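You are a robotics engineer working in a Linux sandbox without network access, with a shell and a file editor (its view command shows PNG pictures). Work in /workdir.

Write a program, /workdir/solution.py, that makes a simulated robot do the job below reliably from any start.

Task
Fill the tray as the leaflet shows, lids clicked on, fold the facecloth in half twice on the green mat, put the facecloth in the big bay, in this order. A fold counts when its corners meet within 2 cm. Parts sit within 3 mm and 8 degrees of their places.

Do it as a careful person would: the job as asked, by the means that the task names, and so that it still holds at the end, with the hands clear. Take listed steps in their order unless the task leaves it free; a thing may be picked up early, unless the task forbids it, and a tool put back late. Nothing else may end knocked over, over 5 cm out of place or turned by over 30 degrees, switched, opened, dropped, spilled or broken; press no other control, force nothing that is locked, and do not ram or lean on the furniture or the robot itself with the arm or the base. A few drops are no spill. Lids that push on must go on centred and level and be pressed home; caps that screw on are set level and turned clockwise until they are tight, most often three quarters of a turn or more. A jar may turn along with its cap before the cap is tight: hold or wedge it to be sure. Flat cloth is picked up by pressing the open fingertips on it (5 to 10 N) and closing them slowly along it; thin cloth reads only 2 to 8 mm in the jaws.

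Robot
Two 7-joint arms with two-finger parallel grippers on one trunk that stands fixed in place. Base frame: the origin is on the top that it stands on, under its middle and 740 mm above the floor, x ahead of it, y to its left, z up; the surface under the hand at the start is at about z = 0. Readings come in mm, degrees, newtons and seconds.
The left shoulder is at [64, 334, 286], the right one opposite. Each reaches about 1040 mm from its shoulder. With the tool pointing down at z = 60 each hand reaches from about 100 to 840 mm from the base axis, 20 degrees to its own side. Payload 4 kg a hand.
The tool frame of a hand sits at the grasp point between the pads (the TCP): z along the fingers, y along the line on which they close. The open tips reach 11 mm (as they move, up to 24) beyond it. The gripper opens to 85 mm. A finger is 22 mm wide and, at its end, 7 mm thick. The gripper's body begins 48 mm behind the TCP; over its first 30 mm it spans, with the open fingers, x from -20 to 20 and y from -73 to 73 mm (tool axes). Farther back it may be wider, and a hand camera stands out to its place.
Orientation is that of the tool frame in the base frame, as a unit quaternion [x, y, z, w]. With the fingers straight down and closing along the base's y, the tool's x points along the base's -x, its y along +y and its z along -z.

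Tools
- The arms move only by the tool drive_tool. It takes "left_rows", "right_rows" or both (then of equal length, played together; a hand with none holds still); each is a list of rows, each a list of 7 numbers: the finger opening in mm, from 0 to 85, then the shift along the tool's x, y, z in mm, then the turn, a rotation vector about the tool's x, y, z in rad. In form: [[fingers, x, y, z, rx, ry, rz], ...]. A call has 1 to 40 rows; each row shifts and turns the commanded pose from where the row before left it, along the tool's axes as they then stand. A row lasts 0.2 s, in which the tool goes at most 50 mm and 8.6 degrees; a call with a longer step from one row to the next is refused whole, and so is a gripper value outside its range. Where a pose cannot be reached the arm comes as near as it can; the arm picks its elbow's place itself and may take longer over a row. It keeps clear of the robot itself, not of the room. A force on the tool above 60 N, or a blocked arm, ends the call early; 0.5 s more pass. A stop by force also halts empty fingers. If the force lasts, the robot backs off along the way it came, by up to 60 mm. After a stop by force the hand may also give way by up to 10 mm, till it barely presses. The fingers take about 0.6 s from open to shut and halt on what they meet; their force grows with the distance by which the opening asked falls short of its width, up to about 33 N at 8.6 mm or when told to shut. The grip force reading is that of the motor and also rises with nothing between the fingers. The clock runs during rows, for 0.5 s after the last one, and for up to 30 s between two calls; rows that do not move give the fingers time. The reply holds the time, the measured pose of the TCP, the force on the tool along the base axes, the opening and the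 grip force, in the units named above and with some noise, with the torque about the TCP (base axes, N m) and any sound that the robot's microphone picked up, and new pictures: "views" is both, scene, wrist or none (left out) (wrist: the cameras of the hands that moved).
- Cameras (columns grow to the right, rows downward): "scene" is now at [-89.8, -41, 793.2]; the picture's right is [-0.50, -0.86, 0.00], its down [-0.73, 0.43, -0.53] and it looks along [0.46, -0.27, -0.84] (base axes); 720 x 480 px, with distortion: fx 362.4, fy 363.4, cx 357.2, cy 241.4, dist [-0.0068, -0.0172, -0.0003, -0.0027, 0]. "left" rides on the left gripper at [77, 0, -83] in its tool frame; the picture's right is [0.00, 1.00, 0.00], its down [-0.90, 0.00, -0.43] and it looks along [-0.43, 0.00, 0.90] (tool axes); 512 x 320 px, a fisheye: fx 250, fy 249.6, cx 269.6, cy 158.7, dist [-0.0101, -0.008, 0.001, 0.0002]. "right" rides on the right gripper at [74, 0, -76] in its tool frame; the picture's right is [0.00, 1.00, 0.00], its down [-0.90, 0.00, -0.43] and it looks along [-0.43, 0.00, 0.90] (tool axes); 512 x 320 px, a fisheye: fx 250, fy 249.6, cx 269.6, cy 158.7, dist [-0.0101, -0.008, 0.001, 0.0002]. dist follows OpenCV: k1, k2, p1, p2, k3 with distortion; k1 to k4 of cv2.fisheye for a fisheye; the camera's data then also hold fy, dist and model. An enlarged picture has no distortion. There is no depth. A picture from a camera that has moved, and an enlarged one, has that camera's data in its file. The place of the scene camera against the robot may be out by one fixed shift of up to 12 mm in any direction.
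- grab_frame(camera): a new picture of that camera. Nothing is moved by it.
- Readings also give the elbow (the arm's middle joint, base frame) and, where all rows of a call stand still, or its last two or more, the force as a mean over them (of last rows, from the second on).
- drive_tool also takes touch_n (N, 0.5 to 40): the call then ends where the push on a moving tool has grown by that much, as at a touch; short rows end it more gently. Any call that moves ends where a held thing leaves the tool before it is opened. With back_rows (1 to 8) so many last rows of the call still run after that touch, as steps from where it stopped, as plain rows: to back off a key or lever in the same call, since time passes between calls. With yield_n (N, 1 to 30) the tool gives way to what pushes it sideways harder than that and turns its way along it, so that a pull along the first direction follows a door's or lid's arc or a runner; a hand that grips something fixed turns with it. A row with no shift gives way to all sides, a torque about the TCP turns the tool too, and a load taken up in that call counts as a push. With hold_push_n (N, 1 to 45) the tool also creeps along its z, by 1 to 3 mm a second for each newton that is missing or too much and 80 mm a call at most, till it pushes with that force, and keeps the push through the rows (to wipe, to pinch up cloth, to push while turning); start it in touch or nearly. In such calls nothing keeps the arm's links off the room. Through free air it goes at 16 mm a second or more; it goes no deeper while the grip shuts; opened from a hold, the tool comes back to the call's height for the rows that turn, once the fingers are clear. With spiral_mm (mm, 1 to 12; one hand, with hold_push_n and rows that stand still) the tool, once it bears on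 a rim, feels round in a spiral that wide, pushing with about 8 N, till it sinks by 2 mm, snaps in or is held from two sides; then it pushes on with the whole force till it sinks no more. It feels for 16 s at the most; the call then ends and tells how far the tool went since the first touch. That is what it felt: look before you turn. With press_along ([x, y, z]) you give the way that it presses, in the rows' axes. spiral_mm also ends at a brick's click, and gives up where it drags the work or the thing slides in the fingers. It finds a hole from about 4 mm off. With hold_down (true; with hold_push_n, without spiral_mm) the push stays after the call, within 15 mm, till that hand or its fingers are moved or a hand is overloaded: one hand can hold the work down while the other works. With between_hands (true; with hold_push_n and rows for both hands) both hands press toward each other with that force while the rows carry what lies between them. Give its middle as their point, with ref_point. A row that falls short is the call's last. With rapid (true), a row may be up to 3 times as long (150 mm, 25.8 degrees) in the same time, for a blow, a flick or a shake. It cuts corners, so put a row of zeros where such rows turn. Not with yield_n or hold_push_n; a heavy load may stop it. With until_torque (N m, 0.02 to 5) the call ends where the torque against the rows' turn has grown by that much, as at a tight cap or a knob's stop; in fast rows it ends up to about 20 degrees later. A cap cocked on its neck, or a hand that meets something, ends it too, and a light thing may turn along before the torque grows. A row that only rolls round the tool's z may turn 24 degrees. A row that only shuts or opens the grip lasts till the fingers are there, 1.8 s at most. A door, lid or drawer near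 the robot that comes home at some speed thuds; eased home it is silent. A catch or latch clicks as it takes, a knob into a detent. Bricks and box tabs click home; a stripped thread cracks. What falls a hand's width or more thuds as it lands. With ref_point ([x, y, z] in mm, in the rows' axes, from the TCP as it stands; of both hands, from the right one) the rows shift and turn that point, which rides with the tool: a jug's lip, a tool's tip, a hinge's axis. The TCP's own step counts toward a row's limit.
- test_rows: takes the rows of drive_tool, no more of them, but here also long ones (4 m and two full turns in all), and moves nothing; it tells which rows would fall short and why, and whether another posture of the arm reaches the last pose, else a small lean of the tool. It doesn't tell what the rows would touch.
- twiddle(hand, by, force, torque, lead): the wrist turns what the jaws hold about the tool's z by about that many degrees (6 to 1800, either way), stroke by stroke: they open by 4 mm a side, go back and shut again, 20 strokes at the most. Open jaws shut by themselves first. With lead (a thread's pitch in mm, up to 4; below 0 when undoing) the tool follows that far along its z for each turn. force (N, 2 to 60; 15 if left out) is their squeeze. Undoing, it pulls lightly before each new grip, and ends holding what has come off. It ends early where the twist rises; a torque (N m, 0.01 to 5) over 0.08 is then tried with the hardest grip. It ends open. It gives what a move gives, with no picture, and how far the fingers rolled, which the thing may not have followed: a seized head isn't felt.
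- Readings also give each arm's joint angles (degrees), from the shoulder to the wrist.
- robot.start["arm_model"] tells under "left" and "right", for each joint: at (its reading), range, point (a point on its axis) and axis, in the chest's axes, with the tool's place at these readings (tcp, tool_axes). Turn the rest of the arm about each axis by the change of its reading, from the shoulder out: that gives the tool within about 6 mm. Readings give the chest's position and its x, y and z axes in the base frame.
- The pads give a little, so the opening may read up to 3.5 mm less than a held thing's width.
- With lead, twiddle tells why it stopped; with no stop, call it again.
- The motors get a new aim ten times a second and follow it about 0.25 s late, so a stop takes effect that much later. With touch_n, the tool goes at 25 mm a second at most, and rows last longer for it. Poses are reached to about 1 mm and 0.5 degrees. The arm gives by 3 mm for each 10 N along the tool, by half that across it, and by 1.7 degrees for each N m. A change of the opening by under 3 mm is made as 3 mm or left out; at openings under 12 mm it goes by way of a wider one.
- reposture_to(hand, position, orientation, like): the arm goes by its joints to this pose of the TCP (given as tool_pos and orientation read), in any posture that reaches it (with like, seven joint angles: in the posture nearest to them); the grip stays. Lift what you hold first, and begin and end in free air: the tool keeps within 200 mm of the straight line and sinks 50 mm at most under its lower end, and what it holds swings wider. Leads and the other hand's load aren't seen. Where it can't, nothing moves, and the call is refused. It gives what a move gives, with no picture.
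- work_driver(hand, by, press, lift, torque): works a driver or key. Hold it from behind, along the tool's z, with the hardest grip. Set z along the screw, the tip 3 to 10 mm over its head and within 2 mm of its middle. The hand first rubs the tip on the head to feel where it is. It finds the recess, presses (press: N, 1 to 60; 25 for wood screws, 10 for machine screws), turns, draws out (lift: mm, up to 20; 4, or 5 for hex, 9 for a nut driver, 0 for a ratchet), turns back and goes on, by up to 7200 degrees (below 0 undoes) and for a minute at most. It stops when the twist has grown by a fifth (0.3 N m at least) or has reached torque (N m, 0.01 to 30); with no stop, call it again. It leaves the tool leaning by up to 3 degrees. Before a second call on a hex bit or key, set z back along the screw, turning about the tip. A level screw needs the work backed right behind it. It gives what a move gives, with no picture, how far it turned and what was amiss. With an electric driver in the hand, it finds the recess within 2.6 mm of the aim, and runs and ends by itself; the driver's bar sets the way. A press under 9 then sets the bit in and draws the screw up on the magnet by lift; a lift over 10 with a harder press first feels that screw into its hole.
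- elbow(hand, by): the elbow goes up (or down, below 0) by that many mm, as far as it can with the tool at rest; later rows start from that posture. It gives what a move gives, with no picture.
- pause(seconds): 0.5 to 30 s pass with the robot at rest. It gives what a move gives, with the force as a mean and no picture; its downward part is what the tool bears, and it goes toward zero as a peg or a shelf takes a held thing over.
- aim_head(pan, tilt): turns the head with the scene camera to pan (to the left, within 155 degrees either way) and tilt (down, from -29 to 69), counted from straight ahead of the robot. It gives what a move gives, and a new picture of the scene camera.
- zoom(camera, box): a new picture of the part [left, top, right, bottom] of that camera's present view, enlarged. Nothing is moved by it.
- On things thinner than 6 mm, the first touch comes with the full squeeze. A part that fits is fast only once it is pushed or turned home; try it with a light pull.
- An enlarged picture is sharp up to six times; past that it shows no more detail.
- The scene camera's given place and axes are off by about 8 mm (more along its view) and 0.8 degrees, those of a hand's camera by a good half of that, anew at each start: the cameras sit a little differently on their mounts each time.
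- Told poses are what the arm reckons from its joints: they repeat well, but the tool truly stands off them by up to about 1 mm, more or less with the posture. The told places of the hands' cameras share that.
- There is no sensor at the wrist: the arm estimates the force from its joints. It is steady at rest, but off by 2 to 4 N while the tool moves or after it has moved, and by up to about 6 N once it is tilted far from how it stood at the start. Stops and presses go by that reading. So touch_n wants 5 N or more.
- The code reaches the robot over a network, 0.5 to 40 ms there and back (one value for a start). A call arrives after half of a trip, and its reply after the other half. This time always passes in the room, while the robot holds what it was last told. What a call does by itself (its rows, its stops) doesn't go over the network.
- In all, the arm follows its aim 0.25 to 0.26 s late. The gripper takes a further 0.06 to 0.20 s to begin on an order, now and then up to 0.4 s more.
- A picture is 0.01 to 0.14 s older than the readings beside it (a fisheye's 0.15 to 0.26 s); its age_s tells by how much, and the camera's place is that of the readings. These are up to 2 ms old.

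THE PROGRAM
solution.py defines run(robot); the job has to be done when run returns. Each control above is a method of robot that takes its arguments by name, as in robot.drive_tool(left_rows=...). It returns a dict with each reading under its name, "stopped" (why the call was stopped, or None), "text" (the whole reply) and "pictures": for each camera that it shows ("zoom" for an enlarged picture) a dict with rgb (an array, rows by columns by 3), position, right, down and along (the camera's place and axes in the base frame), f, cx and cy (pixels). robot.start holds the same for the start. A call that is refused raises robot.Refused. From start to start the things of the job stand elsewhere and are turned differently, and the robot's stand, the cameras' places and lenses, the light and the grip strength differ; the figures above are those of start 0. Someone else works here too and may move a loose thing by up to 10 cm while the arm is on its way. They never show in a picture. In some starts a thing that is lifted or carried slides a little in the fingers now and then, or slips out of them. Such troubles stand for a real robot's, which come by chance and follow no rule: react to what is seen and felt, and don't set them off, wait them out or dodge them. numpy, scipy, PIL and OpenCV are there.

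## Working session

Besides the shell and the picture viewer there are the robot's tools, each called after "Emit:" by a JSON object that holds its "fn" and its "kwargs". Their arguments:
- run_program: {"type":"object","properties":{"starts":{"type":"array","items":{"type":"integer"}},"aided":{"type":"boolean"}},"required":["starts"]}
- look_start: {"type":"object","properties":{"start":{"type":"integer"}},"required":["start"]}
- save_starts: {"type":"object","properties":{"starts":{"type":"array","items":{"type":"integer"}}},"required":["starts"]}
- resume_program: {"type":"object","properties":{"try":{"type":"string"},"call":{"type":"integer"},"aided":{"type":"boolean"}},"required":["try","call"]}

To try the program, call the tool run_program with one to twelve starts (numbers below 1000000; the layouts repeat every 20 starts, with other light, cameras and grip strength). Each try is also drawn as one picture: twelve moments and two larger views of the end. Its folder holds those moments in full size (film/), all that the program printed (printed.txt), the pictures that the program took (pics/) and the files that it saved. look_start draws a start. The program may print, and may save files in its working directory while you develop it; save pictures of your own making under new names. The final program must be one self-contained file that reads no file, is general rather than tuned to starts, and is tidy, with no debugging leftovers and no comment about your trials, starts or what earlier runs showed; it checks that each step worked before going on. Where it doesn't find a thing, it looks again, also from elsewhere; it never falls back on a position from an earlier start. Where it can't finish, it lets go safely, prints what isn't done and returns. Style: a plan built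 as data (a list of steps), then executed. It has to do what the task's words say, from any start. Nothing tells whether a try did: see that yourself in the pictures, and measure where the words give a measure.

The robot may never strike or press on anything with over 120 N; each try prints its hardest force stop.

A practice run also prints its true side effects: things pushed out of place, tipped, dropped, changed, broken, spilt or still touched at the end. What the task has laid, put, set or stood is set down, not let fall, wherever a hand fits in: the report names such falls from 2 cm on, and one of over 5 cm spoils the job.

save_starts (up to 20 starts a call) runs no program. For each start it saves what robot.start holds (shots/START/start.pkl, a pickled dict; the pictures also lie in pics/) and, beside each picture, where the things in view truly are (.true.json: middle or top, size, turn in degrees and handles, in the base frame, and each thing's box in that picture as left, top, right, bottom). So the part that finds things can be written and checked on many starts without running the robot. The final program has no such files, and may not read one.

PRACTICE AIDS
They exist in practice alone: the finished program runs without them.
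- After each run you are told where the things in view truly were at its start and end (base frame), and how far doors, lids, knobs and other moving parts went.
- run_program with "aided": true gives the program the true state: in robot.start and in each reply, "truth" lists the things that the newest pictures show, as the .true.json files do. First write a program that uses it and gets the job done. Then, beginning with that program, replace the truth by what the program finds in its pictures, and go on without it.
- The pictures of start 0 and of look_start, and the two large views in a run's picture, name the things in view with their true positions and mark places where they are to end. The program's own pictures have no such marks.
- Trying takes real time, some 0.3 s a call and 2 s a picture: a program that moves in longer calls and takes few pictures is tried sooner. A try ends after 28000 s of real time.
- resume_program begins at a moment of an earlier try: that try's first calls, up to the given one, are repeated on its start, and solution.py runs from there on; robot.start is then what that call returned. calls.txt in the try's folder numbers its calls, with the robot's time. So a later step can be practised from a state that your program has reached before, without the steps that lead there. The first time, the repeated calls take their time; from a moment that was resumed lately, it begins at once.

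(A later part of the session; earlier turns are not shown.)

```bash
cd /workdir; grep -B8 -A4 'STOP' runs/034_start156/log.txt | cut -c1-230; cat src/e_bench.py
```

```text
# ---------------------------------------------------------------- what stands where

LOOKOUT_HEIGHT = 300.0
SEEN, GLIMPSED = 0.45, 0.32
LOOSE_THINGS = (HOLDER, CASE, LID, BRUSH_CAP, TUBE, BALM, BALM_CAP, SOAP)


class Relief:
    """The height of what stands on the table, each thing widened by a margin."""
    CELL, ORIGIN, CELLS = 3.0, np.array([-400.0, -1200.0]), 600

    def __init__(self, bodies, margin):
        heights = np.zeros((self.CELLS, self.CELLS), np.float32)
        for shape, pose in bodies:
            for solid in shape.solids:
                cells = self.cells(pose @ solid.corners)
                window = tuple(slice(max(low - 1, 0), high + 1) for low, high in zip(cells.min(0), cells.max(0)))
                ground = np.insert(np.stack(np.mgrid[window], -1) * self.CELL + self.ORIGIN, 2, 0, -1)
                entry = solid.entry(pose.inverse @ ground, pose.inverse @ at_height(pose.at, 1e5), -self.CELL / 2)
                heights[window] = np.maximum(heights[window], 1e5 * (1 - entry))
        self.heights = cv2.dilate(heights, disc(round(margin / self.CELL)))

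    def cells(self, points):
        return np.clip(np.rint((points[..., :2] - self.ORIGIN) / self.CELL), 0, self.CELLS - 1).astype(int)

    def lift(self, points):
        """For each row of points, how far it must rise to be above everything."""
        cells = self.cells(points)
        return (self.heights[cells[..., 0], cells[..., 1]] - points[..., 2]).max(-1)


def plan_route(bench, hand, goal, load):
    """Poses that lead to the goal. A load goes round things rather than high over them, and keeps to the tray."""
    start, margin = hand.pose, 9 if load else 18
    relief = Relief(bench.others(MAT), margin)
    cloud = [gripper_shape(round(opening)).crust for opening in {hand.width, max(hand.fingers, hand.width)}]
    cloud = np.vstack([*cloud, hand.wrist.crust[::2], *([load[1] @ load[0].shape.crust] if load else [])])
    shares = np.linspace(0, 1, 49)
    turns = [hand.between(start, goal)[0](share).axes for share in shares]
    vias = (start.at + goal.at) / 2 + grid(160, 80)
    if load:
        vias = np.vstack([vias[len(vias) // 2], bench.poses[TRAY] @ (grid(160, 40) * [1, 0.85, 0] + [100, -25, 0])])
    vias[:, 2] = (start.at[2] + goal.at[2]) / 2
    tracks = []
    for via in vias:
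        bend = np.clip(round(48 * norm(via - start.at) / (norm(via - start.at) + norm(goal.at - via) + 1e-6)), 1, 47)
        tracks.append(np.vstack([np.linspace(start.at, via, bend, endpoint=False), np.linspace(via, goal.at, 49 - bend)]))
    tracks = np.array(tracks)
    lifts = np.transpose([relief.lift(tracks[:, k, None] + cloud @ axes.T) for k, axes in enumerate(turns)]) + margin + 2
    routes = []
    for track, lift in zip(tracks, lifts if load else np.maximum(lifts, 0)):
        steps = np.r_[0, np.linalg.norm(np.diff(track[:, :2], axis=0), axis=1) + start.angle_to(goal) / 48]
        ramps = 1.5 * np.abs(steps.cumsum() - steps.cumsum()[:, None])
        track[:, 2] = (ndimage.maximum_filter1d(track[:, 2] + lift, 3) - ramps).max(1)
        climb = np.abs(np.diff(np.r_[start.at[2], track[:, 2], goal.at[2]])).sum()
        cost = steps.sum() + climb + 20 * max(track[:, 2].max() - max(420, start.at[2], goal.at[2]), 0)
        if load:
            beside_tray = np.any(np.abs(bench.poses[TRAY].inverse @ track)[:, :2] > [90, 150], 1)
            cost += steps @ ((track[:, 2] + (goal @ load[1]).at[2] - goal.at[2]).clip(0) * (1 + 2 * beside_tray)) / 15
        routes.append((cost, track))
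    routes = [[Pose(*entry) for entry in zip(track, turns)] for _, track in sorted(routes, key=lambda r: r[0])[:25]]
    apart = min(hand.gap_to_other(start), hand.gap_to_other(goal)) - 8
    route = next((r for r in routes if all(hand.slack(hand.drawn_in(pose)) > -4 for pose in r[::4])
                  and all(hand.gap_to_other(pose) > apart for pose in r[::-4])), routes[0])
    return [hand.drawn_in(pose) for pose in thinned([start, *route, goal])[1:-1]] + [goal]


def thinned(poses, tolerance=2.0):
    """Leaves out the poses that lie on the straight way between their neighbours."""
    points = np.array([[*pose.at, 0] for pose in poses])
    points[1:, 3] = np.cumsum([a.angle_to(b) for a, b in itertools.pairwise(poses)])
    offsets, span = points - points[0], points[-1] - points[0]
    misses = np.linalg.norm(offsets - np.clip(offsets @ unit(span), 0, norm(span))[:, None] * unit(span), axis=1)
    if misses.max() < tolerance:
        return [poses[0], poses[-1]]
    return thinned(poses[:misses.argmax() + 1]) + thinned(poses[misses.argmax():])[1:]


class Bench:
    """The robot's knowledge of the table: the pose at which each thing was last seen."""

    def __init__(self, rig):
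        self.rig = rig
        self.poses = {MAST: Pose(), ARM_FOOT: Pose(at_height(rig.right.shoulder, 0))}
        self.carriers = {}
        self.open_corners = None

    def note(self, thing, pose):
        """Notes a new pose; what stands in the thing has gone along with it."""
        for rider, carrier in self.carriers.items():
            if carrier is thing:
                self.poses[rider] = pose @ self.poses[thing].inverse @ self.poses[rider]
        self.poses[thing] = pose

    def is_over_tray(self, point):
        return bool(np.all(np.abs(self.poses[TRAY].inverse @ point)[:2] < TRAY.shape.size[:2] / 2))

    def others(self, *without):
        return [(thing.shape, pose) for thing, pose in self.poses.items() if thing not in without]

    def gap(self, shape, pose, without=(), limit=25.0):
        for other in self.others(*without):
            limit = gap_between(shape, pose, *other, limit)
        return limit

    def hand_gap(self, hand, pose, opening, without=(), limit=25.0):
        gripper = gripper_shape(round(opening))
        for shape, spare in ((gripper, 0), (hand.wrist, 2)):
            limit = min(limit + spare, (pose @ shape.corners)[:, 2].min())
            limit = self.gap(shape, pose, without, limit) - spare
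        return limit

    def travel(self, hand, goal, load=None, speed=FAST, rest=2):
        """Takes the hand to a pose past whatever stands between; `load` is a held thing with its pose in the hand."""
        return hand.move(*plan_route(self, hand, goal, load), speed=speed, rest=rest)

    def look_from(self, hand, point, facing=None):
        self.travel(hand, hand.leaned(point, hand.outward(point) if facing is None else facing))
        return hand.look()

    def spot(self, views, thing, middle, reach, ways=None, needed=SEEN):
        """Searches the views for a thing and notes its pose; tells whether it was there."""
        tolerance = max(1.0, thing.shape.radius / 60)
        ways = ways or turned_ways(thing, Pose(), 0, thing.period)
        own = [thing, *(rider for rider, carrier in self.carriers.items() if carrier is thing)]
        likely = (pose for pose in search(views, thing, at_height(middle, 0), reach, ways)
                  if thing is MAT or self.gap(thing.shape, pose.raised(2), own, 0) > -3)
        poses = [refine(views, thing.shape, pose, 4 * tolerance) for pose in itertools.islice(likely, 5)]
        scores = [match(views, thing, pose, tolerance=tolerance, screens=self.others(*own))[0] for pose in poses]
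        log('spot', thing.name, *['%.2f' % s for s in scores], poses and terr(self.rig, thing, poses[np.argmax(scores)]))
        if max(scores, default=0) < needed:
            return False
        self.note(thing, poses[np.argmax(scores)])
        return True


def balance_colours(view, points):
    """Sets the camera's table tint from points of which most lie on the bare table."""
    pixels = view.project(points)
    values = sample(tints(view.rgb), pixels[view.frames(pixels)])
    for radius in (0.15, 0.08, 0.05):
        near = values[np.linalg.norm((values - view.table_tint) * [1, 1, 0.12], axis=1) < radius]
        if len(near) > 20:
            view.table_tint[:] = np.median(near, 0)
    view.memo.clear()


def calibrate(views, tray, tray_known=False):
    """Corrects the camera's mount on the tray; returns the tray's pose and how well the pictures support it."""
    mount, fits = views[0].mount, []
    for shape, depth in itertools.product((TRAY.shape, Shape(*RINGS)), (0, -7, 7, -14, 14)):
        mount[:] = [0, 0, depth, 0, 0, 0]
        pose, _ = fit_mount(views, shape, tray, (24, 16, 8), tray_known)
        fits.append((*fit_mount(views, TRAY.shape, pose, (6, 4, 3, 2, 1, 1), tray_known), mount.copy()))
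    pose, support, mount[:] = max(fits, key=lambda fit: fit[1])
    return pose, support


def find_tray(bench):
    """Finds the tray, and corrects the right camera's mount on its seats."""
    hand = bench.rig.right
    first = hand.outward(hand.pose.at)
    for swing in (0, 30, -30, 60, 90):
        view = bench.look_from(hand, at_height(hand.shoulder + toward(first + swing) * 430, LOOKOUT_HEIGHT + 30))
        if bench.spot([view], TRAY, view.on_level(view.middle, 0), 250):
            middle = bench.poses[TRAY].at
            view = bench.look_from(hand, middle + toward(hand.outward(middle)) * 50 + UP * (LOOKOUT_HEIGHT + 30))
            balance_colours(view, middle + grid(260, 12))
            if bench.spot([view], TRAY, middle, 150):
                break
    else:
        raise StepFailed("the tray was not found")
    for _ in range(3):
        seats, views = bench.poses[TRAY] @ [0, -100, 15], []
        for roll, height in ((0, 170), (100, 160), (95, 110), (0, 100), (-95, 110)):
            hand.move(Pose(seats + UP * height, hand_axes(hand.outward(seats) + roll)), rest=2)
            views.append(hand.look(seats, 115))
        bench.poses[TRAY], support = calibrate(views, bench.poses[TRAY])
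        log('mount', hand.mount, support, bench.poses[TRAY].at, bench.poses[TRAY].yaw, hand.table_tint * 100)
        if support > 0.5:
            return
    raise StepFailed("the tray's seats could not be measured")


def find_leaflet(bench):
    """Finds the leaflet, so that the hands keep clear of it."""
    hand, tray = bench.rig.right, bench.poses[TRAY]
    views, facing_tray = [], turned_ways(LEAFLET, Pose(), tray.yaw - 45, tray.yaw + 45)
    for gaze in (115, 70, 150, 35):
        away = tray.yaw + gaze + 180
        facing = hand.outward(tray.at) + np.clip(wrap(away - hand.outward(tray.at)), -120, 120)
        bench.travel(hand, Pose(tray @ [0, -40, LOOKOUT_HEIGHT], hand_axes(facing, 35, away)))
        views.append(hand.look())
        if len(views) > 1 and bench.spot(views, LEAFLET, tray @ [0, 330, 0], 130 * len(views), facing_tray, 0.36):
            return
    raise StepFailed("the leaflet was not found")


def post_watcher(bench):
    """Sets the left hand where its camera sees the tray's seats from the side, and corrects that camera's mount."""
    hand, tray = bench.rig.left, bench.poses[TRAY]
    seats = tray @ [0, -100, 20]
    gaze = hand.outward(seats)
    for point in ([-270, 120, 170], [-250, 100, 200]):
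        bench.travel(hand, Pose(tray @ point, hand_axes(gaze - 120, -24, gaze)), rest=3)
        views = [hand.look(tray.at, 260), hand.look(seats, 125), hand.look(tray @ [55, -100, 20], 65)]
        balance_colours(views[0], tray @ [260, 0, 0] + grid(150, 10))
        _, support = calibrate(views, tray, tray_known=True)
        log('watcher', hand.mount, support, hand.table_tint * 100, hand.reading('joint angles'))
        if support > 0.4:
            return
    raise StepFailed("the left camera could not be set on the tray")


def survey(bench, facing_change=0):
    hand, tray = bench.rig.right, bench.poses[TRAY]
    lookouts = [tray @ [x, y, LOOKOUT_HEIGHT] for x, y in ((150, 110), (330, 110), (330, -110), (150, -130))]
    return [bench.look_from(hand, point, hand.outward(point) + facing_change) for point in lookouts]


def note_holder(bench, views):
    """The holder's ring is at the end where the toothbrush stands."""
    ways = [bench.poses[HOLDER] @ standing(0, 0, 0, yaw) for yaw in (0, 180)]
    pose = max(ways, key=lambda way: match(views, BRUSH, way @ standing(0, -62, 8), grid(6, 2), 2).max())
    pose = refine(views, HOLDER.shape, pose, 5)
    bench.poses.update({HOLDER: pose, BRUSH: pose @ standing(0, -62, 8), COMB: pose @ standing(0, 27, 8, 90)})
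    bench.carriers.update({BRUSH: HOLDER, COMB: HOLDER})


def find_parts(bench):
    middle = bench.poses[TRAY] @ [250, 20, 0]
    for facing_change in (0, 70, -70):
        views = survey(bench, facing_change)
        missing = [thing for thing in LOOSE_THINGS
                   if thing not in bench.poses and not bench.spot(views, thing, middle, 270 + abs(facing_change))]
        if HOLDER in bench.poses and BRUSH not in bench.poses:
            note_holder(bench, views)
        if not missing:
            return
    raise StepFailed("not found: " + ", ".join(thing.name for thing in missing))


def look_round(bench, point, height, radius):
    """Views of a point from four sides."""
    hand, views = bench.rig.right, []
    hand.fingers = 85.0
    for roll in np.array([130, 45, -45, -130]) * np.copysign(1, hand.roll(hand.pose)):
        facing = hand.outward(point) + roll
        bench.travel(hand, hand.leaned(at_height(point + toward(facing) * 80, height), facing), rest=3)
        views.append(hand.look(point, radius))
    return views


def likeliest_fallen(bench, views, thing, middle, reach):
    """The pose that fits the views best among those that rest low and are not another thing's; or None."""
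    def is_free(pose):
        taken = (place @ shape.middle for shape, place in bench.others(TRAY, MAT))
        lowest = (pose @ thing.shape.corners)[:, 2].min()
        return -6 < lowest < 46 and all(norm(pose @ thing.shape.middle - point) > 4 for point in taken)

    spots = paint_spots(views, thing, middle, reach, bench.others(TRAY, MAT))[:4]
    poses = [pose for spot in spots for _, pose in search_tumbled(views, thing, spot) if is_free(pose)]
    return max(poses, key=lambda pose: match(views, thing, pose, tolerance=2, screens=bench.others())[0], default=None)


def find_fallen(bench, thing, last):
    """Looks from all sides for a thing that may lie any way round: from high up, and then from close by."""
    bench.poses.pop(thing, None)
    bench.carriers.pop(thing, None)
    screens, last = bench.others(), at_height(last, 10)
    for reach in (150, 300, 450):
        pose = likeliest_fallen(bench, look_round(bench, last, 200 + reach / 2, reach + 50), thing, last, reach)
        if pose:
            views = look_round(bench, pose @ thing.shape.middle, 150, thing.shape.radius + 25)
            pose = likeliest_fallen(bench, views, thing, pose @ thing.shape.middle, thing.shape.radius + 25)
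        if pose:
            pose = refine(views, thing.shape, climb(views, thing, pose, (2, 1), screens)[1], 2, FREE, screens)
            pose = refine(views, thing.shape, right_way_up(views, thing, pose, screens), 1.5, FREE, screens)
            log('  fallen', thing.name, match(views, thing, pose, screens=screens)[0], terr(bench.rig, thing, pose), bench.poses[TRAY].inverse @ pose @ thing.shape.middle, NCALL[0])
            if match(views, thing, pose, screens=screens)[0] > GLIMPSED:
                bench.poses[thing] = levelled(thing, pose)
                if bench.is_over_tray(pose.at):
                    bench.carriers[thing] = TRAY
                return
    raise StepFailed(f"the {thing.name} was not found again")


def find_again(bench, thing):
    """Looks for a thing that is no longer where it was seen: first as it stood before, then lying any way."""
    hand, last = bench.rig.right, bench.poses[thing]
    if last.tilt < 1 and thing not in bench.carriers:
        facings = [hand.outward(last.at) + roll for roll in (-70, 70)]
        views = [bench.look_from(hand, at_height(last.at + toward(way) * 40, LOOKOUT_HEIGHT), way) for way in facings]
        if bench.spot(views, thing, last.at, 170) or bench.spot(views + survey(bench), thing, last.at, 300):
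            return
    if thing is HOLDER:
        raise StepFailed("the brush holder was not found again")
    find_fallen(bench, thing, last @ thing.shape.middle)


def has_left(bench, view, thing):
    """Whether the view plainly shows the thing's noted place without it."""
    pose = bench.poses[thing]
    points = pose @ thing.shape.cloud[::5]
    screens = bench.others(thing, TRAY)
    shown = tally(view, open_pixels(view)[None], points[unscreened(view, points, screens), None])[1].sum() / len(points)
    return shown > 0.7 and match([view], thing, pose, grid(4, 2), 2, screens).max() < 0.3


def keep_track(bench, view):
    """Finds anew the loose things that this view shows to have been moved; tells whether there were any."""
    moved = [thing for thing in LOOSE_THINGS
             if thing in bench.poses and thing not in bench.carriers and has_left(bench, view, thing)]
    for thing in moved:
        log('  MOVED', thing.name, terr(bench.rig, thing, bench.poses[thing]))
        find_again(bench, thing)
    return bool(moved)
```

```bash
cd /workdir; grep -B4 -A4 -i 'guard' runs/034_start156/log.txt | cut -c1-330; grep '^stage' runs/034_start156/log.txt; grep -h -i 'guard' runs/03[234]*/log.txt | cut -c1-200 | sed 's/# [0-9]*//' | sort | uniq -c
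```

```text
stage 1 0 None [97. 39. 63. 48. -36. 107. -98.] [-26. 15. 0. 97. 0. 67. 10.]
stage 1 0 None [92. 36. 46. 47. -25. 104. -104.] [-26. 16. -0. 97. -0. 68. 10.]
stage 2 0 None [93. 36. 49. 47. -28. 105. -102.] [-28. 16. -3. 97. 1. 68. 10.]
stage 1 0 None [89. 34. 37. 49. -20. 102. -106.] [-30. 15. -5. 97. 2. 68. 9.]
```

```bash
cd /workdir; grep -n "guard" cl.py; grep -B4 -A3 '^  #' runs/034_start156/log.txt | cut -c1-330;  grep -h '^  #' runs/03[234]*/log.txt | cut -c1-150 | sed 's/# [0-9]*//; s/[0-9][0-9.]*/N/g' | sort | uniq -c | sort -rn | head
```

```text
14:        elif l.startswith('#'): out.append('' if 'left the tool' in l or 'so far' in l or 'stopped in' in l else 'guard' if 'other arm' in l else re.sub('hand out of reach, approached as far as the arm can :','',l)[:90])
  pinch right [-102.9 -56.3] way 30 face 120 lean 32 z 13.7 w 8.9 n74 T[[-73,24,19],[203,-19,3],[51,1,3],[-92,5,30]] D[279 153 145 29] open 0.3 top 36.0 r3:50
  see area 0.33 (-109,-58|0.6) (-102,0|0.0) (-73,28|0.1) (46,44|0.1) (204,-8|0.8) (205,-54|0.5) n80 T[[-69,32,15],[203,-19,3],[51,1,3],[-97,8,14]] D[277 153 149 37] open 0.33 top 45.0 
  touch 12.58 3.5
  pinch left [-91.9 -13.6] way -11 face 79 lean 20 z 14.1 w 8.4 n83 T[[-53,20,34],[203,-19,3],[51,1,3],[-58,2,9]] D[260 153 109 31] open 0.31 top 49.0 l3:28
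  # 84 left hand out of reach, approached as far as the arm can : row 10 (row 10: the arm would meet the other arm; short by 12.0 mm and 4.0 degrees)
  led (8.1, 379) n84 T[[-27,4,191],[123,-59,3],[-2,44,19],[-29,-3,160]] D[249 163 151 32] open 0.21 top 196.0 l3:29
  led (8.1, 0) n85 T[[43,88,95],[123,-59,3],[7,46,3],[40,77,66]] D[192 157 77 31] open 0.22 top 103.0 l3:27
  see area 0.28 (-32,127|0.7) (31,129|0.0) (84,91|0.2) (130,-53|0.7) (110,-95|0.6) n90 T[[86,88,3],[123,-59,3],[8,47,3],[33,131,3]] D[152 157 87 68] open 0.27 top 52.0 
     33    heard : snap
     14    right hand out of reach, approached as far as the arm can : row N (row N: joint N at its end (N is at the shoulder); short by N mm and N 
      5    right hand out of reach, approached as far as the arm can : row N (row N: the arm would meet the other arm; short by N mm and N degrees
      5    left hand out of reach, approached as far as the arm can : row N (row N: the arm would meet the other arm; short by N mm and N degrees)
      2    right hand out of reach, approached as far as the arm can : row N (row N: the arm would meet the other arm; short by N mm and N degrees)
      1    right hand out of reach, approached as far as the arm can : row N (row N: joint N at its end (N is at the shoulder); short by N mm and N d
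      1    right hand out of reach, approached as far as the arm can : row N (row N: joint N at its end (N is at the shoulder); short by N mm and N
```

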